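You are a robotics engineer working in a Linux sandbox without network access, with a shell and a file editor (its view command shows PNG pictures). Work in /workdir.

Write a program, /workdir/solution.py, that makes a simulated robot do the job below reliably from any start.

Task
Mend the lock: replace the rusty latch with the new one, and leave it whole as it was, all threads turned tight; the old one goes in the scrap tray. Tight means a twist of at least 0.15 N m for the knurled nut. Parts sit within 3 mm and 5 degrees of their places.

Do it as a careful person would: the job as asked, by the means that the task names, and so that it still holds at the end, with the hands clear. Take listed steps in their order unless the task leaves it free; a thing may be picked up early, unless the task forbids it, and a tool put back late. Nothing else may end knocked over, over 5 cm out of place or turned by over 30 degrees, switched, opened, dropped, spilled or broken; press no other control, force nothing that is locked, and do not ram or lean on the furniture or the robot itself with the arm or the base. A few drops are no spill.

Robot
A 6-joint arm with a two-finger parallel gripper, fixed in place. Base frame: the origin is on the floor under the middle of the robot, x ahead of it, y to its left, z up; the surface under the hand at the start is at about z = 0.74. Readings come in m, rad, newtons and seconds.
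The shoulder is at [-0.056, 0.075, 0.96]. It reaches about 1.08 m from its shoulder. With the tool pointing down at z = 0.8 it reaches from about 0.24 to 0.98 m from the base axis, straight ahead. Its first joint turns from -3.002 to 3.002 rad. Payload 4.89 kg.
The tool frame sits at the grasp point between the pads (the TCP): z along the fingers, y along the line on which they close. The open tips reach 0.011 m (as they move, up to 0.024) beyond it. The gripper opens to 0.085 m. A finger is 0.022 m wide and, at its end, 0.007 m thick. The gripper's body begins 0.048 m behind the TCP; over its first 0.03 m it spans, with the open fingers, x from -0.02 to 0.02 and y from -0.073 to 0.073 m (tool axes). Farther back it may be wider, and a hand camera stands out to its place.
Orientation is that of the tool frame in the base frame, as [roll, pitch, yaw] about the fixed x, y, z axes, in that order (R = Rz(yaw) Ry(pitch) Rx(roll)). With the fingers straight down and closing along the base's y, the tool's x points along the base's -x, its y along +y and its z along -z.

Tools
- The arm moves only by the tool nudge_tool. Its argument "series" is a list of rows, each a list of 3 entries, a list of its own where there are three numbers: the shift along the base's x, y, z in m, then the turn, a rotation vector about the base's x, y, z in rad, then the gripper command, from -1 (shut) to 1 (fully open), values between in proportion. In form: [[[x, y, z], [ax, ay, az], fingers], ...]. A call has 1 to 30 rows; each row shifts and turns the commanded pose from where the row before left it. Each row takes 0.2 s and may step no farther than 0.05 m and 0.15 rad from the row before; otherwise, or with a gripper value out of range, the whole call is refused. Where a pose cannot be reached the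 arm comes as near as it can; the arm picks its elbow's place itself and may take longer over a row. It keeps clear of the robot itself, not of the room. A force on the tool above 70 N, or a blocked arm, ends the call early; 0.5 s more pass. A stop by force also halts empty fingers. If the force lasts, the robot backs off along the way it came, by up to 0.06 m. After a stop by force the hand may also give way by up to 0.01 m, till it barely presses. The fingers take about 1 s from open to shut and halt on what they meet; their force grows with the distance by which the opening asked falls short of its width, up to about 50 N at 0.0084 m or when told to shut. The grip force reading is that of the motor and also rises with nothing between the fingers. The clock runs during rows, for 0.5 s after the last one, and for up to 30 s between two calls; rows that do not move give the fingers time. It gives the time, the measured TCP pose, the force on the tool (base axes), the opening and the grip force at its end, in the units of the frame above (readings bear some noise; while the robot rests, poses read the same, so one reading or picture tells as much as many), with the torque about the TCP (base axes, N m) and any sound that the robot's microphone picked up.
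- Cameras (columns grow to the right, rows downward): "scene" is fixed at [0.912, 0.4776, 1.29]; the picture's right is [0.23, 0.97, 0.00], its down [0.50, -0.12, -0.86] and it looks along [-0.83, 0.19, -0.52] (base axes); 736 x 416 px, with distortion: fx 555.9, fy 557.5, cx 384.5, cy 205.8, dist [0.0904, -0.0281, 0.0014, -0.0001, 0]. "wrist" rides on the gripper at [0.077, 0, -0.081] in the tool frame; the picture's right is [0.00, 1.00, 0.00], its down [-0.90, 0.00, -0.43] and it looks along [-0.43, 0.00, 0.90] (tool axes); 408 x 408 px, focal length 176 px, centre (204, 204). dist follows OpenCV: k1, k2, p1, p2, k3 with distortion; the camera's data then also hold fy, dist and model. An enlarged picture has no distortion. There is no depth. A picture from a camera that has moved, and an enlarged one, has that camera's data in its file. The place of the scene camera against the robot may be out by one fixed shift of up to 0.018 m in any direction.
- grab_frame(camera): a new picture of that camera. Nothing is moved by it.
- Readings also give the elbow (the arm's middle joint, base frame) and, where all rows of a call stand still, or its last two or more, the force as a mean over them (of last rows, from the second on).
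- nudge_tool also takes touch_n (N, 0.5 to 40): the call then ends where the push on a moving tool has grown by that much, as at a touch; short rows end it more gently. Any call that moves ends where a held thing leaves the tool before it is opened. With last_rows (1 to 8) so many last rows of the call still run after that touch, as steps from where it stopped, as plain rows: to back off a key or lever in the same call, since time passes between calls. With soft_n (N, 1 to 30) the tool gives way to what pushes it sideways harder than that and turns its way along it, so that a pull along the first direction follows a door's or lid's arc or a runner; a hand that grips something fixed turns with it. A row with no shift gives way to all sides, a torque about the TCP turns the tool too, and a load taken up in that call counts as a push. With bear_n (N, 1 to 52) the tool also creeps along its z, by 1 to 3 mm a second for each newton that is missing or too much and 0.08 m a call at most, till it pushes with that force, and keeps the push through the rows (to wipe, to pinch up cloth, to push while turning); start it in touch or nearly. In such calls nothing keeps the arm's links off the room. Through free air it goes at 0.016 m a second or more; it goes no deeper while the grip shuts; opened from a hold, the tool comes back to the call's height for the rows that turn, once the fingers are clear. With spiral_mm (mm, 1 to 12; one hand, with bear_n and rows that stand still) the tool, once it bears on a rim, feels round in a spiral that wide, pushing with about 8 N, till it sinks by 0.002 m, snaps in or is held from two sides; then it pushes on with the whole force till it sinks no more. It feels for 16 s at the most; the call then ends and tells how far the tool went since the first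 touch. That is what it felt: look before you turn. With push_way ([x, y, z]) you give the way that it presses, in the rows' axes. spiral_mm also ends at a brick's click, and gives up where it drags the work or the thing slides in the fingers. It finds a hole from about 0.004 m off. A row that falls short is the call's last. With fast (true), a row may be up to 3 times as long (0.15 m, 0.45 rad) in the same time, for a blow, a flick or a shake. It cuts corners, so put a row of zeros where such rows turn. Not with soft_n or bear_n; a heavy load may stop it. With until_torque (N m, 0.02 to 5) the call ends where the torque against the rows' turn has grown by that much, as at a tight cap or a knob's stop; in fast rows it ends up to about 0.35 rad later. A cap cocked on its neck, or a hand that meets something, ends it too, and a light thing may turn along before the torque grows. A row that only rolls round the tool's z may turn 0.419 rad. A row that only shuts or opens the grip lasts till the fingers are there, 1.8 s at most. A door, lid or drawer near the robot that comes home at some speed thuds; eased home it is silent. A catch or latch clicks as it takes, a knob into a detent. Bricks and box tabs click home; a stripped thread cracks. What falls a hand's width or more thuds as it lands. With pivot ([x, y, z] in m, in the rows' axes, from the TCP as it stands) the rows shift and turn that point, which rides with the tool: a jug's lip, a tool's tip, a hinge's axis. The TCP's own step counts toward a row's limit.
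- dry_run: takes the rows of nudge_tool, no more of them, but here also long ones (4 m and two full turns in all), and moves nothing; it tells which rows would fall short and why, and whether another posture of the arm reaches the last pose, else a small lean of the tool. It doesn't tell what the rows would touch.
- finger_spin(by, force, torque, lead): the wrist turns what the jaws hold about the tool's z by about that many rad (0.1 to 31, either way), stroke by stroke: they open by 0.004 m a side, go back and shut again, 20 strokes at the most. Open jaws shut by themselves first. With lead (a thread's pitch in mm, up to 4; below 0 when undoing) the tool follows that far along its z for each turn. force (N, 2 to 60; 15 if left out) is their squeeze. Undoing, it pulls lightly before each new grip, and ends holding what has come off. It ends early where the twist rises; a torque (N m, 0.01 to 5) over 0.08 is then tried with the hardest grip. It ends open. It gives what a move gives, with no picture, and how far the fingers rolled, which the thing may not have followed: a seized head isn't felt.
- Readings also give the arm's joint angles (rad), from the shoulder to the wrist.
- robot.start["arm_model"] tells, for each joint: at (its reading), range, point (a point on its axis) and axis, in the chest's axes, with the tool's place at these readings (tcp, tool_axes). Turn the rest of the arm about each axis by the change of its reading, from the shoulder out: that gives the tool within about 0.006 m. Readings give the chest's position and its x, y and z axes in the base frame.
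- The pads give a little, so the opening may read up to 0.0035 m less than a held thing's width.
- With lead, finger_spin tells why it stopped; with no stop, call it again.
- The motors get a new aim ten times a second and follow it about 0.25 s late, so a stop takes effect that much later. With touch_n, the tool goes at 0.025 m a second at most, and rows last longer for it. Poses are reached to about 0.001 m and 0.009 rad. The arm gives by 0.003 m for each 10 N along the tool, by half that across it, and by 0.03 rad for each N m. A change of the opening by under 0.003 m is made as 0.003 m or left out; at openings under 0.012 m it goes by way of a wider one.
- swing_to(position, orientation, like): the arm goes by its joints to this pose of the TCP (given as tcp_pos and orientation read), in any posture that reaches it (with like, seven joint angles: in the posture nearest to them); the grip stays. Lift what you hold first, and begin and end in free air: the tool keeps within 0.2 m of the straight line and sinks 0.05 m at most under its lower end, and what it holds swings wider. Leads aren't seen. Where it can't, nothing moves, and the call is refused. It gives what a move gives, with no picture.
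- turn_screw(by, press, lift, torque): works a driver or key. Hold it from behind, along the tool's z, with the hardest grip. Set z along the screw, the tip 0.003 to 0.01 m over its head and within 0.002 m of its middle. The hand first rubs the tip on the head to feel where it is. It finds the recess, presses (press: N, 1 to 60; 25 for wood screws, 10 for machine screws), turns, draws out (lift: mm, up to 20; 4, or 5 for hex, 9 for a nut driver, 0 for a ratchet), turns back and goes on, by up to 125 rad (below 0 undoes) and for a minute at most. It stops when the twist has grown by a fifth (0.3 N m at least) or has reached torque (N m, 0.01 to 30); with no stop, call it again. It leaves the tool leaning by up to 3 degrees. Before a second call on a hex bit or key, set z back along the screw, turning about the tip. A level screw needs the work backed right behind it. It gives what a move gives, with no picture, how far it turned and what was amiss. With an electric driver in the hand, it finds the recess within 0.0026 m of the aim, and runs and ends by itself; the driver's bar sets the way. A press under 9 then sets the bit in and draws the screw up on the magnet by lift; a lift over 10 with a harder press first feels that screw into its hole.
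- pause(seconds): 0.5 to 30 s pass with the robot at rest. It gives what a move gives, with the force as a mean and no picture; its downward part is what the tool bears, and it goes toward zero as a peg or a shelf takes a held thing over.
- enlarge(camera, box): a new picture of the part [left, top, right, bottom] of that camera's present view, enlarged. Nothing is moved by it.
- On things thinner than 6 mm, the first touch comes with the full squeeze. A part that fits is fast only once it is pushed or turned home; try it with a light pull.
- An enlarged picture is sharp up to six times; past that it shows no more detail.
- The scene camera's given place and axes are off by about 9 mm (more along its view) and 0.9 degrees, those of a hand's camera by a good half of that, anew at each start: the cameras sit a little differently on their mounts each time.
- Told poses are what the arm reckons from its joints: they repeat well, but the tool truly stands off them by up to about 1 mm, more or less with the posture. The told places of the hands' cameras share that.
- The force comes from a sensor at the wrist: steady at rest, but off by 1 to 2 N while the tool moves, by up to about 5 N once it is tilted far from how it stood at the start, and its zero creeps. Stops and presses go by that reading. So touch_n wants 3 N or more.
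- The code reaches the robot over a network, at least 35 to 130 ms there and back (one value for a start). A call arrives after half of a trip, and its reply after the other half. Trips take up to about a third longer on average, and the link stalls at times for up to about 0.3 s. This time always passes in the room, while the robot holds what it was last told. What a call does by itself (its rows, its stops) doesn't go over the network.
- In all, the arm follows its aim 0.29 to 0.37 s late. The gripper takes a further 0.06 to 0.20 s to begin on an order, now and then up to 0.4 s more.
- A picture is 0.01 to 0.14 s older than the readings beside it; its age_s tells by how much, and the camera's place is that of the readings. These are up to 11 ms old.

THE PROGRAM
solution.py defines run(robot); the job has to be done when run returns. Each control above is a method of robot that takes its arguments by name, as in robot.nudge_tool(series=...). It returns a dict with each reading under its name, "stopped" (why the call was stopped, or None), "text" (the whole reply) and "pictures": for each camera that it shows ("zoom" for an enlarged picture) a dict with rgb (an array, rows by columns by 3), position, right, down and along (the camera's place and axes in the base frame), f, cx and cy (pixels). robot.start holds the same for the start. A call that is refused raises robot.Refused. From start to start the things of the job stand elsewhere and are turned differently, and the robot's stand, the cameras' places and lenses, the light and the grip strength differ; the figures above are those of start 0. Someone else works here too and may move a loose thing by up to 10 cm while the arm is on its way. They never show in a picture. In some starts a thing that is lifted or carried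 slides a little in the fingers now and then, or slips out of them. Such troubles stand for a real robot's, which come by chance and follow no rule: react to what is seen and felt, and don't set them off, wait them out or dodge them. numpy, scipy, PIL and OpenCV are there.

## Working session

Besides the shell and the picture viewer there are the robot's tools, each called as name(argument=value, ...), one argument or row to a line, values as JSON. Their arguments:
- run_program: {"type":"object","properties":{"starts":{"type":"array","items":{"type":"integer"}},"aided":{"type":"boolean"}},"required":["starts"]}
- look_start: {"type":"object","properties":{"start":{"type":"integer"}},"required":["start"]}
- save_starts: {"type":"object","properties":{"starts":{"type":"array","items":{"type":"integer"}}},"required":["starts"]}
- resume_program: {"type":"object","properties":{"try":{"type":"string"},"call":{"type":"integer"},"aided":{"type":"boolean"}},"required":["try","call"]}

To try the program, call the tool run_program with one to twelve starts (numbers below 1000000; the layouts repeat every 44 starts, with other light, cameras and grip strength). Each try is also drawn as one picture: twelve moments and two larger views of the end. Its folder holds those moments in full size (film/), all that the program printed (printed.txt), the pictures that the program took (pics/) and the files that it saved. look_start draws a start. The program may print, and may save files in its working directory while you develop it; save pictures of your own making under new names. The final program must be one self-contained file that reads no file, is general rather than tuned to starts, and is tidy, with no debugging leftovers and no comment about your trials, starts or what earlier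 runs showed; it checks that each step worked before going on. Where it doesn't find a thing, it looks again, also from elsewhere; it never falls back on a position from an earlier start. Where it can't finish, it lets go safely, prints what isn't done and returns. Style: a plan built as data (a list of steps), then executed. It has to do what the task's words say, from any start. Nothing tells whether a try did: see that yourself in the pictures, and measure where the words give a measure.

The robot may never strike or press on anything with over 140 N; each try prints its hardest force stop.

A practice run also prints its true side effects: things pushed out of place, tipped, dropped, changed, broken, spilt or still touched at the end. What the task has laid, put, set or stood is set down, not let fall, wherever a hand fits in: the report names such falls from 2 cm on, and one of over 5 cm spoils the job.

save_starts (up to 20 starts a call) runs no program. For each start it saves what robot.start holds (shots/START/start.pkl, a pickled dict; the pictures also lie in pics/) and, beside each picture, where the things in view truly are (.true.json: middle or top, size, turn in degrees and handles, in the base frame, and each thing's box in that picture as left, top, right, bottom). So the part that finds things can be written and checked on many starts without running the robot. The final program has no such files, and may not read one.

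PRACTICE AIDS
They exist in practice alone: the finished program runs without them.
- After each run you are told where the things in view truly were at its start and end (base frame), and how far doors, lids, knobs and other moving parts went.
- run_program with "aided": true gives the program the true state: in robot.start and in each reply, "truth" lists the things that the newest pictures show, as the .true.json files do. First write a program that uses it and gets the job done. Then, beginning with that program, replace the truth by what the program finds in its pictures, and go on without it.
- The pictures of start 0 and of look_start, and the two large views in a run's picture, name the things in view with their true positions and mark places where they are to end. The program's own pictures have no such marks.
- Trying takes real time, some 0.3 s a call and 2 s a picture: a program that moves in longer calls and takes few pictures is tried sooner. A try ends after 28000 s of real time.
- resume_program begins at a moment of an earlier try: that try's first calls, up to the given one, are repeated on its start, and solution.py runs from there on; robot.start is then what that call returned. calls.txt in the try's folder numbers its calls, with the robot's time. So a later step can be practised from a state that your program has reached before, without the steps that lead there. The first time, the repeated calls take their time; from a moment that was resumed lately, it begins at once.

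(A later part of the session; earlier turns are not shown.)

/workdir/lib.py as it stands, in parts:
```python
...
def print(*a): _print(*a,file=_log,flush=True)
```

```bash
cd /workdir && cat src/d_job.py
```

```text
# ---------------------------------------------------------------- the parts

BENCH = 0.74
PITCH = 0.8             # mm, of the studs' thread
BORNE_OUT = 0.6         # share of a model's edges that a picture has to show
ASKEW = 0.15            # a part that tilts more in the fingers is set down and taken anew

LOOSE = [0.01, 0.01, 0.01, 0.06, 0.06, 0.1]                 # spreads: shifts, then turns
SEATED = [0.001, 0.001, 0.0001, 0.001, 0.001, 0.001]
HELD_ROUND = [0.005, 0.001, 0.004, 0.005, 0.05, 0.03]
HELD_FLAT = [0.005, 0.0002, 0.004, 0.005, 0.05, 0.0015]
UNCALIBRATED = [0.02, 0.02, 0.0005, 0.002, 0.002, 0.1] + [0.006] * 3 + [0.01] * 3


@dataclass(eq=False)
class Part:
    name: str
    shape: list
    period: float               # the turn after which it looks the same (0: it is round)
    ways: tuple = ((0, 0),)     # roll and yaw, in degrees, of the ways in which it can lie
    grip: tuple = (0, 0, 0)     # mm: the middle of what the fingers close on
    round_grip: bool = False
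    width: float = 0.0          # the opening that holds it
    thickness: float = np.inf   # the same, held by its flat faces
    depth: float = 0.0          # how far the fingertips go past the grip's middle
    room: float = 0.12          # radius of free bench that it and the fingers need
    entry: float = 0.0          # its height over its seat where it meets its guides
    proof: float = BORNE_OUT    # share of its edges that tells it from other things
    place: np.ndarray = None    # where it was last seen
    seat: np.ndarray = None     # where it belongs in the lock
    misses: int = 0             # grips that failed in a row
    blocks: int = 0             # times that it did not go into its seat

    def middle(self, place=None):
        return moved(self.place if place is None else place, np.array(self.grip) * MM)

    def lowest(self, place):
        return corners_of(self.shape, place)[:, 2].min()

    def slope(self):
        """The sine of the angle by which the part is off lying on one of its sides."""
        return np.sqrt(max(0, 1 - np.max(self.place[2, :3] ** 2)))

    def is_tipped(self):
        return self.round_grip and ASKEW < tilt_of(self.place) < np.pi - ASKEW

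    def fills(self, opening, slack):
        return min(self.width, self.thickness) - slack < opening < self.width + slack

    def laid(self, attitude, point):
        """The pose with an attitude that rests on the level of a point, centred over it."""
        centre = corners_of(self.shape, attitude)
        return pose(*(point[:2] - (centre.min(0) + centre.max(0))[:2] / 2), point[2] - self.lowest(attitude)) @ attitude

    def fit_loose(self, views, start, reach):
        """Fits the part to views, and goes on from there while it turns out to lean more."""
        for _ in range(3):
            found = fit(views, self.shape, start, LOOSE, reach)
            if tilt_of(np.linalg.inv(start) @ found.place) < 0.12:
                break
            start = found.place
        return found

    def best_fit(self, views, guess, reach):
        """Fits the part to views, from a guess and from each way in which it could lie there."""
        for _ in range(3):
            corners = corners_of(self.shape, guess)
            point = np.r_[(corners.min(0) + corners.max(0))[:2] / 2, corners[:, 2].min()]
            starts = [guess] + [self.laid(pose(yaw=yaw_of(guess) + yaw) @ turned(x=roll), point)
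                                for roll, yaw in np.radians(self.ways)]
            found = best_of(self.fit_loose(views, start, reach) for start in starts)
            if found.share < 0.5 or np.abs(corners_of(self.shape, found.place) - corners).max() < reach * MM:
                break
            guess = found.place
        return found

    def gripped(self, place):
        """What becomes of a pose in the hand once the pads have centred and squared the part."""
        middle, across = self.middle(place), place[1, :3]
        by_rim = self.round_grip and abs(across[2]) < 0.7
        face = across * ([1, 1, 0] if by_rim else np.abs(across) == np.abs(across).max())
        square = turned(*turn_between(place[:3, :3] @ unit(face), np.array([0, 1, 0])))
        return pose(middle[0], 0, middle[2]) @ square @ pose(*-middle) @ place

    def fit_held(self, view, in_hand):
        """Fits the part to a view of it in the fingers, where the pads leave it little play."""
        guess, spread = self.gripped(in_hand), HELD_ROUND if self.round_grip else HELD_FLAT
        pivot = view.hand @ pose(*self.middle(guess))
        return best_of(fit([view], self.shape, view.hand @ guess, spread, reach, pivot) for reach in (5.0, 1.5))

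    def sits_well(self, in_hand):
        """Whether it is level in the fingers and, if it is to be spun, on their axis."""
        if self.period:
            return tilt_of(in_hand) < ASKEW
        return tilt_of(in_hand) < ASKEW / 2 and abs(in_hand[0, 3]) < 2.2 * MM

    def is_at(self, seat, slack=2.5 * MM):
        offset = np.linalg.inv(seat) @ self.place
        askew = max(abs(yaw_of(offset)), tilt_of(offset)) if self.period else tilt_of(offset) / 2
        return np.linalg.norm(offset[:2, 3]) < slack and abs(offset[2, 3]) < slack + MM / 2 and askew < 0.06


def nut_part():
    ways = [(0, 0), (180, 0)] + [(90, yaw) for yaw in range(0, 360, 30)]
    return Part('nut', nut_shape(), 0, ways, (0, 0, 8), round_grip=True,
                width=0.021, thickness=0.012, depth=0.0058, room=0.055, entry=0.006, proof=0.74)


def cover_part():
    return Part('cover', cover_shape(), 2 * np.pi, [(0, 0), (0, 180)], (*KNOB, 13), round_grip=True,
                width=0.026, depth=0.0075, room=0.1, entry=0.008)


def latch_part(name, tint):
    ways = [(roll, yaw) for roll in (0, 90, 180, 270) for yaw in (0, 180)]
    return Part(name, latch_shape(tint), 2 * np.pi, ways, (5.5, 0, 5.4),
                width=0.01, depth=0.0035, room=0.08, entry=0.021)


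# ---------------------------------------------------------------- the job

HIGH = 1.05             # the hand is over everything on the bench
LOOK = BENCH + 0.11     # height of the TCP for a close look
CLEAR = BENCH + 0.071   # a part is carried with its underside this high, just over the lock
CASE_OPENING = 0.015    # there is no more room for the fingers beside the latch
LEANS = np.array([[-0.72, -0.52, 0], [0.72, 0.87, 0]])       # how far the hand can lean, close to the bench
ASIDES = [(0, 0), (0, -0.6), (0, 0.6), (0.8, 0), (-0.8, 0),  # mm: where a part that is blocked is tried next
          (0, 0), (0.8, -0.8), (0.8, 0.8), (-0.8, 0.8), (-0.8, -0.8)]
SNUG, AIMED_AT, TIGHT = 0.25, 0.29, 0.19                     # N m: spun on, tightened, the least that will do


class Job:
    """What is known of the scene, and the steps that the plan is made of."""

    def __init__(self, robot):
        self.robot, self.arm = robot, Arm(robot)
        self.lock = Part('lock', lock_shape(), 2 * np.pi, [(0, 180)])
        self.tray = Part('scrap tray', tray_shape(), np.pi)
        self.cover, self.nuts = cover_part(), [nut_part() for _ in STUDS]
        self.rusty, self.new = latch_part('rusty latch', 'rust'), latch_part('new latch', 'brass')
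        self.spots = self.free = None       # points of the bench and the free radius round each
        self.held = self.in_hand = None     # the part in the fingers and its pose in the hand

    # ---- finding things

    def look(self, part=None, place=None):
        """A view, enlarged round a part if one is given; anything else that is held is left out."""
        view = self.arm.look(part.shape, place) if part else self.arm.look()
        if self.held and self.held is not part:
            view.blot(self.held.shape, view.hand @ self.in_hand)
        return view

    def overlook(self, point, z=HIGH):
        """Puts the camera over a point, as far as the arm reaches."""
        target = np.clip(np.hypot(*point[:2]) + 0.03, 0.35, 0.85) * heading(bearing(point))
        self.arm.travel(target + z * UP, bearing(point))

    def lookouts(self):
        """Points round the lock from over which the bench can be seen."""
        middle = self.lock.place[:3, 3]
        out, left = heading(bearing(middle)), heading(bearing(middle) + np.pi / 2)
        return [middle - near * out + side * left for near, side in
                ((0.18, 0.2), (0.18, -0.15), (0, 0), (0.35, 0), (0, 0.35), (0, -0.35), (0.35, 0.4), (0.35, -0.4))]

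    def spot(self, part, middle, radius, levels):
        """Looks for a part round a point, from where the hand is; tells whether it is there."""
        view = self.look()
        for other in self.nuts:
            if part in self.nuts and other is not part:
                view.blot(other.shape, other.place)
        cell = max(2 * MM, radius / 130)
        hits = [hit for z in levels for hit in search(view, part.shape, middle, radius, z, part.period, cell)]
        for score, guess in sorted(hits, key=lambda hit: -hit[0])[:6]:
            if score < 0.25:
                break
            close = self.look(part, guess)
            found = part.best_fit([close], guess, 8)
            if found.share > part.proof and self.confirm(part, found.place, close):
                return True
        return False

    def confirm(self, part, place, view):
        """Takes a second view from nearer the robot, which tells a part from a picture of one."""
        here = self.arm.hand
        self.arm.move(pose(*-0.04 * heading(bearing(here[:3, 3]))) @ here)
        found = part.best_fit([view, self.look(part, place)], place, 8)
        if found.share < part.proof or not -0.02 < part.lowest(found.place) - BENCH < 0.06:
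            self.arm.move(here)
            return False
        part.place = found.place
        return True

    def seek(self, part):
        """Looks for a part near its last place, then from higher up, then all over the bench."""
        views = [(point, HIGH, 0.35, [BENCH]) for point in self.lookouts()]
        if part.place is not None:
            levels = BENCH + np.array([0, 0.021, 0.045])        # bench, lock case, cover
            views[:0] = [(part.place[:3, 3], BENCH + z, z, levels) for z in (0.15, 0.24)]
        if not self.held:
            self.arm.set_opening(0.085)
        for point, z, radius, levels in views:
            self.overlook(point, z)
            if self.spot(part, point, radius, levels):
                return
        raise Trouble(f'the {part.name} is nowhere to be seen')

    def locate(self, part):
        """Measures where and how a part lies from two close views, or else as a search finds it."""
        arm = self.arm
        for _ in range(3):
            point, yaw, views = part.middle(), self.hand_yaw(part), []
            point[2] = max(LOOK, point[2] + 0.05, self.carrying_height() if self.held else 0)
            if not self.held and arm.opening < 0.05:
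                arm.rise(point[2])
                arm.set_opening(0.06)
            aside = point + 0.045 * heading(yaw)
            for stand in (aside if arm.reaches(aside) else point - 0.045 * heading(bearing(point)), point):
                arm.travel(stand, yaw)
                views.append(self.look(part, part.place))
            found = part.best_fit(views, part.place, 5)
            known = np.linalg.norm(part.middle(found.place) - part.middle()) < 4 * MM and part.misses < 3
            if found.share > (BORNE_OUT if known else part.proof):
                part.place = found.place
                return
            self.seek(part)

    def on_stud(self, part):
        return part in self.nuts and any(part.is_at(nut.seat @ pose(z=3 * MM), 4 * MM) for nut in self.nuts)

    def in_tray(self, part):
        ends = moved(np.linalg.inv(self.tray.place) @ part.place, [[-0.05, 0, 0.007], [0.05, 0, 0.007]])
        return np.all(np.abs(ends) < [0.074, 0.044, 0.02])

    def free_spot(self, part, room):
        """A point of bare bench near the lock, on the robot's side."""
        middle, free = self.lock.place[:3, 3], self.free
        for other in (self.tray, self.cover, self.rusty, self.new, *self.nuts):
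            if other is not part:
                free = np.minimum(free, np.linalg.norm(self.spots - other.place[:2, 3], axis=1) - other.room + 0.025)
        cost = np.linalg.norm(self.spots - (middle - 0.1 * heading(bearing(middle)))[:2], axis=1)
        if part in self.nuts:       # not where bigger parts will be carried over them
            for end in (self.tray.place[:3, 3], self.new.place[:3, 3], self.free_spot(self.cover, self.cover.room)):
                way = np.linspace(middle[:2], end[:2], 12)
                cost += 2 * np.maximum(0.11 - np.linalg.norm(self.spots[:, None] - way, axis=2).min(1), 0)
        return np.r_[self.spots[np.argmin(cost + 20 * np.maximum(room - free, 0))], BENCH]

    # ---- taking parts

    def off_wall(self, nut):
        """The direction straight out from a wall of the lock or the tray to a nut beside it; else zero."""
        for thing, half, inside, outside in ((self.lock, COVER, 0, 55), (self.tray, TRAY, 35, 30)):
            local = moved(np.linalg.inv(thing.place), nut.middle())
            gaps = np.abs(local[:2]) / MM - half
            axis = np.argmax(gaps)
            if -inside < gaps[axis] < outside:
                return heading(yaw_of(thing.place) + axis * np.pi / 2) * np.sign(local[axis] * gaps[axis])
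        return np.zeros(3)

    def free_side(self, part):
        """The side on which the fingers keep clear of walls at a nut, or zero; another after each miss."""
        if part not in self.nuts or self.on_stud(part):
            return np.zeros(3)
        sides = [self.off_wall(part), np.zeros(3)] * 2
        sides = sides[1:] if part.is_tipped() else sides[:-1]
        sides += [heading(yaw_of(self.lock.place) + turn) for turn in np.radians([0, 90, 180, 270])]
        return sides[part.misses % len(sides)]

    def hand_yaw(self, part):
        """The hand's yaw for a part: camera towards the robot, and able to reach the seat too."""
        facing, side = bearing(part.place[:3, 3]), self.free_side(part)
        if side.any():      # the fingers close along the wall
            return nearest_angle(bearing(side), facing, np.pi)
        if part.is_tipped():
            return bearing(-part.place[:3, 2])
        if not part.period:
            return facing

        def cost(flip):
            twists = [abs(nearest_angle(yaw_of(place) + flip - bearing(place[:3, 3]), 0))
                      for place in (part.place, part.seat) if place is not None]
            return twists[0] + 10 * max(0, max(twists) - 2.6)
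        return yaw_of(part.place) + min((0, np.pi), key=cost)

    def grasp(self, part, lean):
        """The pose of the hand that takes a part as it lies. A leaning hand leans across the arm."""
        middle, side = part.middle(), self.free_side(part)
        yaw = bearing(middle) + np.pi / 2 if lean else self.hand_yaw(part)
        depth = min(part.depth, middle[2] - part.lowest(part.place) - 1.5 * MM - 7 * MM * abs(lean))
        towards_wall = np.max((middle - corners_of(part.shape, part.place)) @ side)
        ahead = (14.5 * MM - towards_wall) * heading(yaw) @ side - 8 * MM * lean
        return pose(*middle, yaw) @ turned(y=lean) @ pose(ahead, 0, -FINGERTIPS[2] - depth)

    def carrying_height(self):
        return CLEAR - min(self.held.lowest(self.in_hand), FINGERTIPS[2])

    def pick(self, part, lean=0.0):
        """Takes a part as it lies, unscrewing it if need be, and lifts it."""
        if self.held is part:
            return
        arm = self.arm
        self.locate(part)
        goal = self.grasp(part, lean)
        in_case = not part.round_grip and part.is_at(part.seat, 6 * MM)
        if in_case:
            goal[:3, 3] -= 0.7 * MM * self.lock.place[:3, 1]
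        arm.set_opening(CASE_OPENING if in_case else part.width + (0.015, 0.007)[part.misses % 2])
        arm.hover(goal)
        if arm.lower(goal[2, 3] + 0.026) < 4 * MM:
            arm.align(goal, 0.45 * MM if in_case else 0.7 * MM)
            arm.lower(goal[2, 3])
        if arm.height > goal[2, 3] + 4 * MM + 0.01 * part.slope():
            part.misses += 1
            raise Trouble(f'something is in the way of the fingers at the {part.name}')
        arm.set_opening(0)
        if not part.fills(arm.opening, 4 * MM):
            part.misses += 1
            raise Trouble(f'the fingers did not close on the {part.name}')
        self.in_hand = part.gripped(np.linalg.inv(arm.hand) @ part.place)
        if self.on_stud(part) and arm.holds_fast():
            self.unscrew()
        self.held, part.misses = part, 0
        if not arm.draw_out(part.entry + 4 * MM):
            self.release(part)
            raise Trouble(f'the {part.name} is stuck')
        arm.rise(self.carrying_height() + 0.03 * abs(lean))

    def unscrew(self):
        """Spins the nut between the fingers till it comes off its stud."""
        for _ in range(12):
            stopped = self.arm.call(self.robot.finger_spin, by=-31, force=15, torque=1.0, lead=-PITCH)
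            if 'come off' in stopped:
                return self.arm.set_opening(0)
            if self.arm.opening < 0.015:
                break
        raise Trouble('the nut does not come off')

    def take(self, part):
        """Takes a part upright. One that has tipped over is righted on the bench, a quarter turn at a time."""
        lean = 0.0
        for _ in range(6):
            self.pick(part, lean)
            if tilt_of(self.in_hand) < ASKEW:
                return
            self.park(part)
            lean = LEANS[0, 1] if part.round_grip and tilt_of(part.place) > 2.5 else 0.0
        raise Trouble(f'the {part.name} cannot be set upright')

    def inspect(self, part):
        """Measures how the held part sits in the fingers; tells whether it is clearly seen there."""
        if not part.fills(self.arm.opening, 6 * MM):
            raise Dropped('it is no longer in the fingers')
        view = self.look(part, self.arm.hand @ self.in_hand)
        found = part.fit_held(view, self.in_hand)
        if found.share > BORNE_OUT:
            self.in_hand = np.linalg.inv(view.hand) @ found.place
        return found.share > BORNE_OUT

    # ---- putting parts

    def release(self, part, opening=None):
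        """Opens the fingers round the held part and draws them back."""
        arm = self.arm
        part.place, self.held = arm.hand @ self.in_hand, None
        arm.set_opening(opening or part.width + 0.012)
        arm.follow([(0.004 * arm.hand[:3, 2], STILL[1])] * 6)
        arm.rise(LOOK)

    def righting(self, leans):
        """The lean of the hand, within limits, that best rights the held part; none if it is no use."""
        along, _, up = self.in_hand[:3, :3].T
        if self.held.round_grip:
            wanted = turn_between(up, UP)
            lean = np.clip(wanted, *leans)
            well_held = abs(up[1]) < 0.7 and abs(self.held.middle(self.in_hand)[0]) < 6 * MM
            return lean * (well_held and np.linalg.norm(wanted - lean) < 1.95)
        roll, pitch = np.arctan2(up[1], up[2]), np.arctan(along[2] / along[0])
        farther = 1.42 if abs(roll) > 2.5 else 1         # to tip a latch off its back
        return np.clip([roll, pitch, 0], *leans * [farther, 1, 1])

    def put_down(self, part, point, yaw, leans=LEANS):
        """Sets the held part down on a surface, by feel; tells whether that was where it should be."""
        def goal():
            attitude = pose(yaw=yaw) @ turned(*self.righting(leans))
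            return part.laid(attitude @ self.in_hand, point) @ np.linalg.inv(self.in_hand)

        self.arm.travel(np.r_[goal()[:2, 3], self.carrying_height()], yaw)
        self.inspect(part)
        self.arm.hover(goal())
        if not -6.5 * MM < self.arm.lower(goal()[2, 3], beyond=8 * MM) < 8 * MM:
            self.arm.rise(self.carrying_height())
            return False
        if abs(lean_of(self.arm.hand)[0]) > 0.9:        # the upper finger draws the latch over as it leaves
            self.arm.set_opening(part.width + 6 * MM)
            self.arm.follow([(3 * MM * heading(bearing(self.arm.hand[:3, 2])), STILL[1])] * 6)
        self.release(part)
        return True

    def park(self, part):
        """Sets the held part down on a free spot of the bench, and sees how it lies there."""
        tipped = tilt_of(self.in_hand) > ASKEW
        for _ in range(4):
            spot, yaw = self.free_spot(part, 0.11 if tipped else part.room), yaw_of(self.arm.hand)
            if tipped:      # the hand is to lean across the arm
                roll, pitch, _ = np.abs(self.righting(LEANS))
                yaw = nearest_angle(bearing(spot) + np.pi / 2 * (pitch >= roll), yaw, np.pi)
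            if self.put_down(part, spot, yaw):
                return self.locate(part)
            self.free = np.minimum(self.free, np.linalg.norm(self.spots - spot[:2], axis=1))
        raise Trouble(f'no place for the {part.name} was found on the bench')

    def offer(self, part, target, entry):
        """Lowers the held part onto a pose in the lock, trying beside it where it is blocked."""
        def goal(x, y):
            if part.period:
                return target @ pose(x * MM, y * MM) @ np.linalg.inv(self.in_hand)
            return pose(*moved(target, [x * MM, y * MM, 0]), bearing(target[:3, 3])) @ pose(*-self.in_hand[:3, 3])

        arm = self.arm
        for _ in ASIDES:
            aside = ASIDES[part.blocks % len(ASIDES)]
            arm.travel(np.r_[goal(*aside)[:2, 3], self.carrying_height()], yaw_of(goal(*aside)))
            if not self.inspect(part) or not part.sits_well(self.in_hand):
                self.park(part)
                raise Trouble(f'the {part.name} sat askew in the fingers')
            seated = goal(*aside)
            arm.hover(seated)
            if arm.lower(seated[2, 3] + entry + 3 * MM) < 2 * MM:
                arm.align(seated, 0.35 * MM if part.period else 0.55 * MM)
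                if arm.lower(seated[2, 3], beyond=4 * MM) < 4 * MM:
                    return
            part.blocks += 1
        self.park(part)
        raise Trouble(f'the {part.name} does not go into its place')

    def recover(self, trouble):
        """Gets the hand clear after a trouble, and notes where a dropped part left it."""
        arm = self.arm
        if isinstance(trouble, Dropped) and self.held:
            part, self.held = self.held, None
            part.place = pose(*arm.hand[:2, 3], BENCH, yaw_of(arm.hand @ self.in_hand))
            arm.call(self.robot.pause, seconds=2)
        if not self.held:
            arm.set_opening(arm.opening + 0.005)
        arm.rise(self.carrying_height() if self.held else LOOK)

    # ---- the steps

    def find_lock(self):
        level = BENCH + CASE_HEIGHT * MM
        picture = self.robot.grab_frame(camera='scene')['pictures']['scene']
        scene = View(picture, colour_cast(picture['rgb']))
        hints = [place[:3, 3] for _, place in search(scene, self.lock.shape, (0.2, 0), 1.0, level, 2 * np.pi, 4 * MM)]
        for hint in hints + [0.65 * heading(angle) for angle in (0.7, 1.4, 0, -0.7, -1.4)]:
            self.overlook(hint)
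            if self.spot(self.lock, hint, 0.35, [level]):
                return
        raise Trouble('the lock is nowhere to be seen')

    def calibrate(self):
        """Views the lock with the hand turned several ways, to learn its pose and the camera's."""
        arm, lock, views = self.arm, self.lock, []
        level = pose(*lock.place[:2, 3], BENCH + CASE_HEIGHT * MM, yaw_of(lock.place))
        for degrees, z, ahead in ((0, 0.2, -0.02), (-45, 0.17, 0.02), (-90, 0.12, 0.035),
                                  (0, 0.12, 0.045), (45, 0.17, 0), (90, 0.12, 0.025)):
            yaw = bearing(level[:3, 3]) + np.radians(degrees)
            arm.travel(np.r_[level[:2, 3], BENCH + z] + ahead * heading(yaw), yaw)
            views.append(self.look(lock, lock.place))
            found = fit(views, lock.shape, level, UNCALIBRATED, 12, mount=arm.mount)
            lock.place, arm.mount = found.place, found.mount
            level = pose(*lock.place[:2, 3], level[2, 3], yaw_of(lock.place))
        if found.share < BORNE_OUT:
            arm.mount = np.zeros(6)
            self.find_lock()
            raise Trouble('the views of the lock do not agree')
        lock.place = self.cover.seat = self.cover.place = level
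        self.rusty.seat = self.new.seat = self.rusty.place = level @ pose(*np.array(LATCH_SEAT) * MM)
        for nut, (x, y) in zip(self.nuts, STUDS):
            nut.seat = nut.place = level @ pose(x * MM, y * MM, PLATE * MM)

    def note_studs(self):
        """Measures each nut's seat with the arm standing as it will to put the nut back."""
        for nut in self.nuts:
            self.arm.travel(np.r_[nut.seat[:2, 3], LOOK], bearing(nut.seat[:3, 3]))
            found = fit([self.look(nut, nut.seat)], nut.shape, nut.seat, SEATED, 2)
            if found.share > nut.proof:
                nut.seat = nut.place = found.place

    def survey(self):
        """Maps the bare bench, and finds the new latch and the tray."""
        cell = 4 * MM
        xs, ys = (centre + np.arange(-0.5, 0.5, cell) for centre in self.lock.place[:2, 3])
        bare = []
        for point in self.lookouts()[1::-1]:
            self.overlook(point)
            bare.append(self.look().from_above('bench', xs, ys, BENCH))
        free = cv2.distanceTransform((np.max(bare, 0) > 0.2).astype(np.uint8), cv2.DIST_L2, 5) * cell
        spots = np.stack(np.meshgrid(xs, ys, indexing='ij'), -1)
        handy = np.abs(np.linalg.norm(spots, axis=-1) - 0.62) < 0.27
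        self.spots, self.free = spots[handy], free[handy]
        for part in (self.new, self.tray):
            self.seek(part)

    def lay_aside(self, part):
        self.pick(part)
        self.park(part)

    def scrap(self, part):
        if self.held is not part:
            self.locate(part)
            if self.in_tray(part):
                return
        self.pick(part)
        self.locate(self.tray)
        yaw = nearest_angle(yaw_of(self.tray.place), yaw_of(self.arm.hand), np.pi)
        if not self.put_down(part, np.r_[self.tray.place[:2, 3], BENCH + 4 * MM], yaw, np.outer([-1, 1], [0, 0.5, 0])):
            raise Trouble("the tray's floor was not felt")
        self.locate(self.tray)
        self.locate(part)
        if not self.in_tray(part):
            raise Trouble(f'the {part.name} does not lie in the tray')

    def seat(self, part):
        self.take(part)
        self.offer(part, part.seat, part.entry)
        self.release(part, CASE_OPENING if part is self.new else None)
        self.locate(part)
        if not part.is_at(part.seat):
            raise Trouble(f'the {part.name} is not in its seat')

    def screw_on(self, nut):
        self.take(nut)
        self.offer(nut, nut.seat @ pose(z=nut.entry), 0)
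        if not self.arm.start_thread():
            nut.blocks += 1
            raise Trouble('the thread has not caught')
        for _ in range(4):
            if self.arm.call(self.robot.finger_spin, by=31, force=15, torque=SNUG, lead=PITCH):
                break
        torque = self.arm.tighten(AIMED_AT)
        self.release(nut)
        self.locate(nut)
        if torque < TIGHT or not nut.is_at(nut.seat):
            raise Trouble('the nut is not down and tight')

    def withdraw(self):
        """Sets down anything still held and takes the hand away from the work."""
        if self.held:
            self.park(self.held)
        self.arm.rise(HIGH)


def plan(job):
    """The steps in their order: what each does, its routine and the parts that it works on."""
    first, second = job.nuts
    return [
        ('find the lock', job.find_lock),
        ('calibrate the wrist camera', job.calibrate),
        ('note where the studs stand', job.note_studs),
        ('find the new latch and the scrap tray', job.survey),
        ('unscrew the first nut and lay it aside', job.lay_aside, first),
        ('unscrew the second nut and lay it aside', job.lay_aside, second),
        ('lift the cover off', job.lay_aside, job.cover),
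        ('put the rusty latch in the scrap tray', job.scrap, job.rusty),
        ('fit the new latch', job.seat, job.new),
        ('put the cover back', job.seat, job.cover),
        ('screw the first nut tight', job.screw_on, first),
        ('screw the second nut tight', job.screw_on, second),
    ]


def attempt(job, what, routine, *parts):
    """Runs a step, again after each trouble; tells whether it worked in the end."""
    trouble = None
    for _ in range(16):
        try:
            if trouble:
                job.recover(trouble)
            routine(*parts)
            return True
        except (Trouble, job.robot.Refused) as error:
            trouble = error
            print(f'Trouble while trying to {what}: {error}')
    return False


def run(robot):
    job = Job(robot)
    steps = plan(job)
    while steps and attempt(job, *steps[0]):
        steps.pop(0)
    attempt(job, 'get the hand clear', job.withdraw)
    if steps:
        print('Not done: ' + '; '.join(step[0] for step in steps) + '.')
    else:
        print('The lock is mended and the rusty latch is in the scrap tray.')
```

```bash
cd /workdir && cat src/a_geo.py src/c_arm.py; python3 - <<'E'
import ast,re,collections
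s=open('solution.py').read()
t=ast.parse(s)
names=set()
for n in ast.walk(t):
    if isinstance(n,(ast.FunctionDef,ast.ClassDef)): names.add(n.name)
    elif isinstance(n,ast.Name) and isinstance(n.ctx,ast.Store): names.add(n.id)
    elif isinstance(n,(ast.Import,ast.ImportFrom)):
        for a in n.names: names.add(a.asname or a.name)
w=collections.Counter(re.findall(r'\w+',s))
print('used once:',[n for n in names if w[n]<2])
print(re.findall(r'open\(|truth|np\.load|imwrite|pickle',s))
E
```

```text
"""Mends a lock: takes it apart, puts the new latch in place of the rusty one and closes it again.

Things are found by fitting simple solid models to the edges in the wrist camera's pictures.
The camera is calibrated on the closed lock first. Lengths are in metres, except in the models.
"""
from dataclasses import dataclass

import cv2
import numpy as np
from scipy.spatial.transform import Rotation

MM = 1e-3
UP = np.array([0.0, 0.0, 1.0])


# ---------------------------------------------------------------- poses

def pose(x=0.0, y=0.0, z=0.0, yaw=0.0):
    """A level pose as a 4 x 4 matrix."""
    return twist([x, y, z, 0.0, 0.0, yaw])


def twist(six):
    """A shift and a rotation vector as a 4 x 4 matrix."""
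    matrix = np.eye(4)
    matrix[:3, :3] = Rotation.from_rotvec(six[3:]).as_matrix()
    matrix[:3, 3] = six[:3]
    return matrix


def turned(x=0.0, y=0.0, z=0.0):
    """A rotation vector as a 4 x 4 matrix."""
    return twist([0.0, 0.0, 0.0, x, y, z])


def moved(matrix, points):
    return np.asarray(points) @ matrix[:3, :3].T + matrix[:3, 3]


def yaw_of(matrix):
    return np.arctan2(matrix[1, 0], matrix[0, 0])


def tilt_of(matrix):
    return np.arccos(np.clip(matrix[2, 2], -1, 1))


def lean_of(matrix):
    """The rotation vector that is left of a pose's attitude once its yaw is taken out."""
    return Rotation.from_matrix((pose(yaw=-yaw_of(matrix)) @ matrix)[:3, :3]).as_rotvec()


def turn_between(start, end):
    """The rotation vector that takes one direction to another."""
    return unit(np.cross(start, end)) * np.arccos(np.clip(start @ end, -1, 1))


def heading(yaw):
    return np.array([np.cos(yaw), np.sin(yaw), 0.0])


def bearing(point):
    return np.arctan2(point[1], point[0])


def nearest_angle(angle, wanted, period=2 * np.pi):
    return wanted + (angle - wanted + period / 2) % period - period / 2


def unit(vectors):
    return vectors / (np.linalg.norm(vectors, axis=-1, keepdims=True) + 1e-12)


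def hand_pose(reading):
    """The TCP with z up and x away from the wrist camera: level when the fingers point down."""
    matrix = np.eye(4)
    matrix[:3, :3] = Rotation.from_euler('xyz', reading['orientation']).as_matrix() * [-1, 1, -1]
    matrix[:3, 3] = reading['tcp_pos']
    return matrix


# ---------------------------------------------------------------- shapes

class Prism:
    """An upright convex prism (corners anticlockwise, in mm) and points along its edges.

    edges tells which of them are looked for in a picture: the 'outline', the 'rim' of the end
    face (and the outline, seen from the side), the rim of a 'hole', or None: it only hides others.
    """

    def __init__(self, corners, low, high, tint, edges='outline'):
        corners, low, high = np.array(corners) * MM, low * MM, high * MM
        self.tint, self.edges = tint, edges
        foot = np.c_[corners, np.full(len(corners), low)]
        head = foot + (high - low) * UP
        sides = unit(np.cross(np.roll(foot, -1, 0) - foot, UP))
        self.corners = np.vstack([foot, head])
        self.normals = np.vstack([sides, UP, -UP])
        self.offsets = np.r_[np.sum(sides * foot, 1), high, -low]
        lines = []
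        for i, side in enumerate(sides):
            j = (i + 1) % len(sides)
            lines += [(head[i], head[j], side, UP), (foot[i], foot[j], side, -UP),
                      (foot[i], head[i], side, sides[i - 1])]
        rows = []
        for a, b, face, other in lines:
            count = max(1, round(np.linalg.norm(b - a) / (1.5 * MM)))
            rows += [(a + (b - a) * (k + 0.5) / count, unit(b - a), face, other) for k in range(count)]
        self.points, self.tangents, self.faces, self.others = np.array(rows).transpose(1, 0, 2)

    def spans(self, point):
        """Whether the point lies straight over, in or under the prism, or nearly."""
        return np.all(self.normals[:-2] @ point < self.offsets[:-2] + MM)

    def entry(self, eye, points):
        """The share of the way from eye to each point at which the prism is met (inf: missed)."""
        slope = (points - eye) @ self.normals.T
        cut = (self.offsets - 0.05 * MM - self.normals @ eye) / np.where(slope == 0, 1e-12, slope)
        first = np.where(slope < 0, cut, 0).max(1)
        last = np.where(slope >= 0, cut, np.inf).min(1)
        return np.where(first < last, first, np.inf)

    def seen_edges(self, eye):
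        """Edge points that face the eye, their tangents and the ways out of the prism."""
        sight = eye - self.points
        side, other = np.sum(sight * self.faces, 1) > 0, np.sum(sight * self.others, 1) > 0
        level, end_on = np.abs(self.others[:, 2]) > 0.5, abs(unit(sight.mean(0))[2]) > 0.68
        keep, hint = side != other, self.faces + self.others
        if self.edges == 'hole':
            keep, hint = level & other & end_on, -self.faces
        elif self.edges == 'rim' and end_on:
            keep, hint = level & other, np.where(keep[:, None], hint, self.faces)
        elif self.edges == 'rim':
            keep, hint = np.where(level, side, keep), np.where((side & other)[:, None], self.others, hint)
        out = unit(np.cross(self.tangents, sight))
        out *= np.sign(np.sum(out * hint, 1, keepdims=True))
        return self.points[keep], self.tangents[keep], out[keep]


def corners_of(shape, place):
    return moved(place, np.vstack([prism.corners for prism in shape]))


def box(x0, x1, y0, y1, low, high, tint, edges='outline'):
    y0, y1 = sorted((y0, y1))
    return Prism([(x0, y0), (x1, y0), (x1, y1), (x0, y1)], low, high, tint, edges)


def disc(x, y, radius, low, high, tint, edges='outline'):
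    angles = np.linspace(0, 2 * np.pi, int(4 * radius), endpoint=False)
    return Prism(np.c_[x + radius * np.cos(angles), y + radius * np.sin(angles)], low, high, tint, edges)


# ---------------------------------------------------------------- the arm

CAMERA_IN_HAND = pose(-0.077, 0, 0.082, np.pi / 2) @ twist([0, 0, 0, np.radians(154.5), 0, 0])
FINGERTIPS = np.array([0, 0, -0.024])       # in the frame of the hand
WRIST_HEIGHT = 0.242                        # of the wrist's axes over the TCP
REACH = 0.9             # from the first joint's axis, with the fingers down
STILL = (np.zeros(3), np.zeros(3))


class Trouble(Exception):
    """A step went wrong; it may be tried again."""


class Dropped(Trouble):
    """What the fingers held has left them."""


class Arm:
    """Moves the hand and takes pictures with its camera."""

    def __init__(self, robot):
        self.robot, self.reading = robot, robot.start
        self.fingers = 1.0
        self.cast = colour_cast(robot.start['pictures']['wrist']['rgb'])
        self.lens = View(robot.start['pictures']['wrist'], self.cast)
        self.mount = np.zeros(6)

    @property
    def hand(self):
        return hand_pose(self.reading)

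    @property
    def height(self):
        return self.reading['tcp_pos'][2]

    @property
    def opening(self):
        return self.reading['gripper_width']

    def call(self, control, **arguments):
        """Uses a control that moves the arm, and gives the reason for its stop, if any."""
        self.reading = control(**arguments)
        stopped = self.reading['stopped'] or ''
        if 'left the tool' in stopped or 'shut on nothing' in stopped:
            raise Dropped('it left the fingers')
        return stopped

    def follow(self, steps, **options):
        """Runs (shift, turn) steps; tells whether they ended at a touch."""
        rows = [[list(map(float, shift)), list(map(float, turn)), self.fingers] for shift, turn in steps]
        for first in range(0, len(rows), 30):
            stopped = self.call(self.robot.nudge_tool, series=rows[first:first + 30], **options)
            if 'as much as was asked' in stopped:
                return True
            if stopped:
                raise Trouble('the arm was stopped: ' + stopped)
        return False

    def set_opening(self, opening):
        self.fingers = float(np.clip(opening / 0.085 * 2 - 1, -1, 1))
        self.follow([STILL])

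    def reaches(self, point):
        return np.linalg.norm(point[:2] - self.robot.start['arm_model']['point'][0][:2]) < REACH

    def move(self, goal):
        """Glides to a pose, on a way bowed towards the robot, without winding up the wrist."""
        hand, joints = self.hand, self.reading['joint angles']
        way = goal[:3, 3] - hand[:3, 3]
        facing = joints[0] + nearest_angle(bearing(goal[:3, 3]) - bearing(hand[:3, 3]), 0)
        first, last = nearest_angle(yaw_of(hand), joints[0] - joints[-1]), nearest_angle(yaw_of(goal), facing)
        tilt = lean_of(goal) - lean_of(hand)
        count = int(1.5 * max(np.linalg.norm(way) / 0.035, abs(last - first) / 0.12, np.linalg.norm(tilt) / 0.05)) + 1
        share = np.linspace(0, 1, count + 1)[:, None]
        share = share ** 2 * (3 - 2 * share)
        bow = -0.15 * np.linalg.norm(way[:2]) * heading(bearing(goal[:3, 3]))
        shifts = np.diff(share * way + np.sin(np.pi * share) * bow, axis=0)
        attitudes = (Rotation.from_rotvec((first + share * (last - first)) * UP)
                     * Rotation.from_rotvec(lean_of(hand) + share * tilt))
        self.follow(list(zip(shifts, (attitudes[1:] * attitudes[:-1].inv()).as_rotvec())) + [STILL])

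    def hover(self, goal):
        """Moves straight over a pose and takes on its attitude, at the present height."""
        self.move(pose(z=self.height - goal[2, 3]) @ goal)

    def travel(self, point, yaw):
        """Goes to a point, fingers down, by the higher of the two ends' levels."""
        goal = pose(*point, yaw)
        self.rise(point[2])
        self.hover(goal)
        if self.height > point[2] + 3 * MM:
            self.move(goal)

    def rise(self, z):
        """Goes straight up to height z, if it is lower; it starts slowly."""
        way = z - self.height
        if way > 3 * MM:
            count = int(np.sqrt(way / (1.5 * MM)) + way / 0.03) + 1
            self.follow([(way * step * UP, STILL[1]) for step in np.diff(np.linspace(0, 1, count + 1) ** 2)])

    def draw_out(self, way):
        """Pulls straight up, gently; tells whether nothing held against it."""
        return not self.follow([(3 * MM * UP, STILL[1])] * int(way / (3 * MM)), touch_n=20)

    def lower(self, z, beyond=0.0):
        """Feels its way straight down to height z, or beyond it; gives how far over z it ended."""
        for _ in range(3):
            before = self.height
            way = before - z + beyond
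            slow = min(way, beyond + 6 * MM)
            steps = []
            for length, stride in ((way - slow, 4 * MM), (slow, 1.2 * MM)):
                count = int(np.ceil(length / stride))
                steps += [(-length / count * UP, STILL[1]) for _ in range(count)]
            touched = self.follow(steps, touch_n=4)
            if not touched or self.height < z + 2.5 * MM or before - self.height < 1.5 * MM:
                break
        return self.height - z

    def align(self, goal, tolerance):
        """Brings the fingertips over those of a pose, going by the camera's place, the finest reading.

        The big joints move in steps of a millimetre or so, so the last bit is done by the wrist.
        """
        for slack in tolerance * 1.17 ** np.arange(9):
            hand = self.look().hand
            error = (moved(goal, FINGERTIPS) - moved(hand, FINGERTIPS)) * [1, 1, 0]
            turn = nearest_angle(yaw_of(goal) - yaw_of(hand), 0)
            if np.linalg.norm(error) < slack and abs(turn) < 10 * slack:
                return
            if np.linalg.norm(error) > 0.02 or abs(turn) > 0.1:
                break
            lean = np.cross(error, UP) / WRIST_HEIGHT if np.linalg.norm(error) < 1.2 * MM else 0
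            self.follow([(error, lean + turn * UP), STILL])
        raise Trouble('the hand is not where it was sent')

    def holds_fast(self):
        """Tells whether what the fingers grip holds against a light pull."""
        return self.follow([(MM * UP, STILL[1])] * 7, touch_n=6)

    def start_thread(self):
        """Presses the held nut lightly on its stud and turns it a little; tells whether it has caught."""
        self.follow([(STILL[0], -0.12 * UP)] * 5 + [STILL], bear_n=3)
        return self.holds_fast()

    def tighten(self, torque):
        """Grips hard and turns clockwise, bit by bit, up to a torque; gives the most that it felt."""
        self.call(self.robot.pause, seconds=0.5)
        zero, felt = self.reading['wrist_torque'][2], [0.0]
        self.set_opening(0)
        while max(felt) < torque and len(felt) < 16:
            self.follow([(STILL[0], -0.06 * UP), STILL, STILL])
            felt.append(self.reading['wrist_torque'][2] - zero)
        return max(felt)

    def look(self, shape=None, place=None):
        """A view from the wrist camera, enlarged round a shape if one is given."""
        if shape is None:
            picture = self.robot.grab_frame(camera='wrist')['pictures']['wrist']
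        else:
            camera = self.hand @ CAMERA_IN_HAND @ twist(self.mount)
            corners = self.lens.pixels(corners_of(shape, place), camera)
            limit = self.lens.clear.shape[0]
            margin = 0.016 * self.lens.focal[0] / np.linalg.norm(place[:3, 3] - camera[:3, 3])
            size = int(np.clip(np.ptp(corners, axis=0).max() + 2 * margin, limit / 6, limit))
            left, top = (int(v) for v in np.clip((corners.min(0) + corners.max(0) - size) / 2, 0, limit - size))
            picture = self.robot.enlarge(camera='wrist', box=[left, top, left + size, top + size])['pictures']['zoom']
        view = View(picture, self.cast, self.mount)
        view.hand = view.told @ np.linalg.inv(CAMERA_IN_HAND)
        view.blot(gripper_shape(self.opening), view.hand)
        return view
used once: ['run']
[]
```

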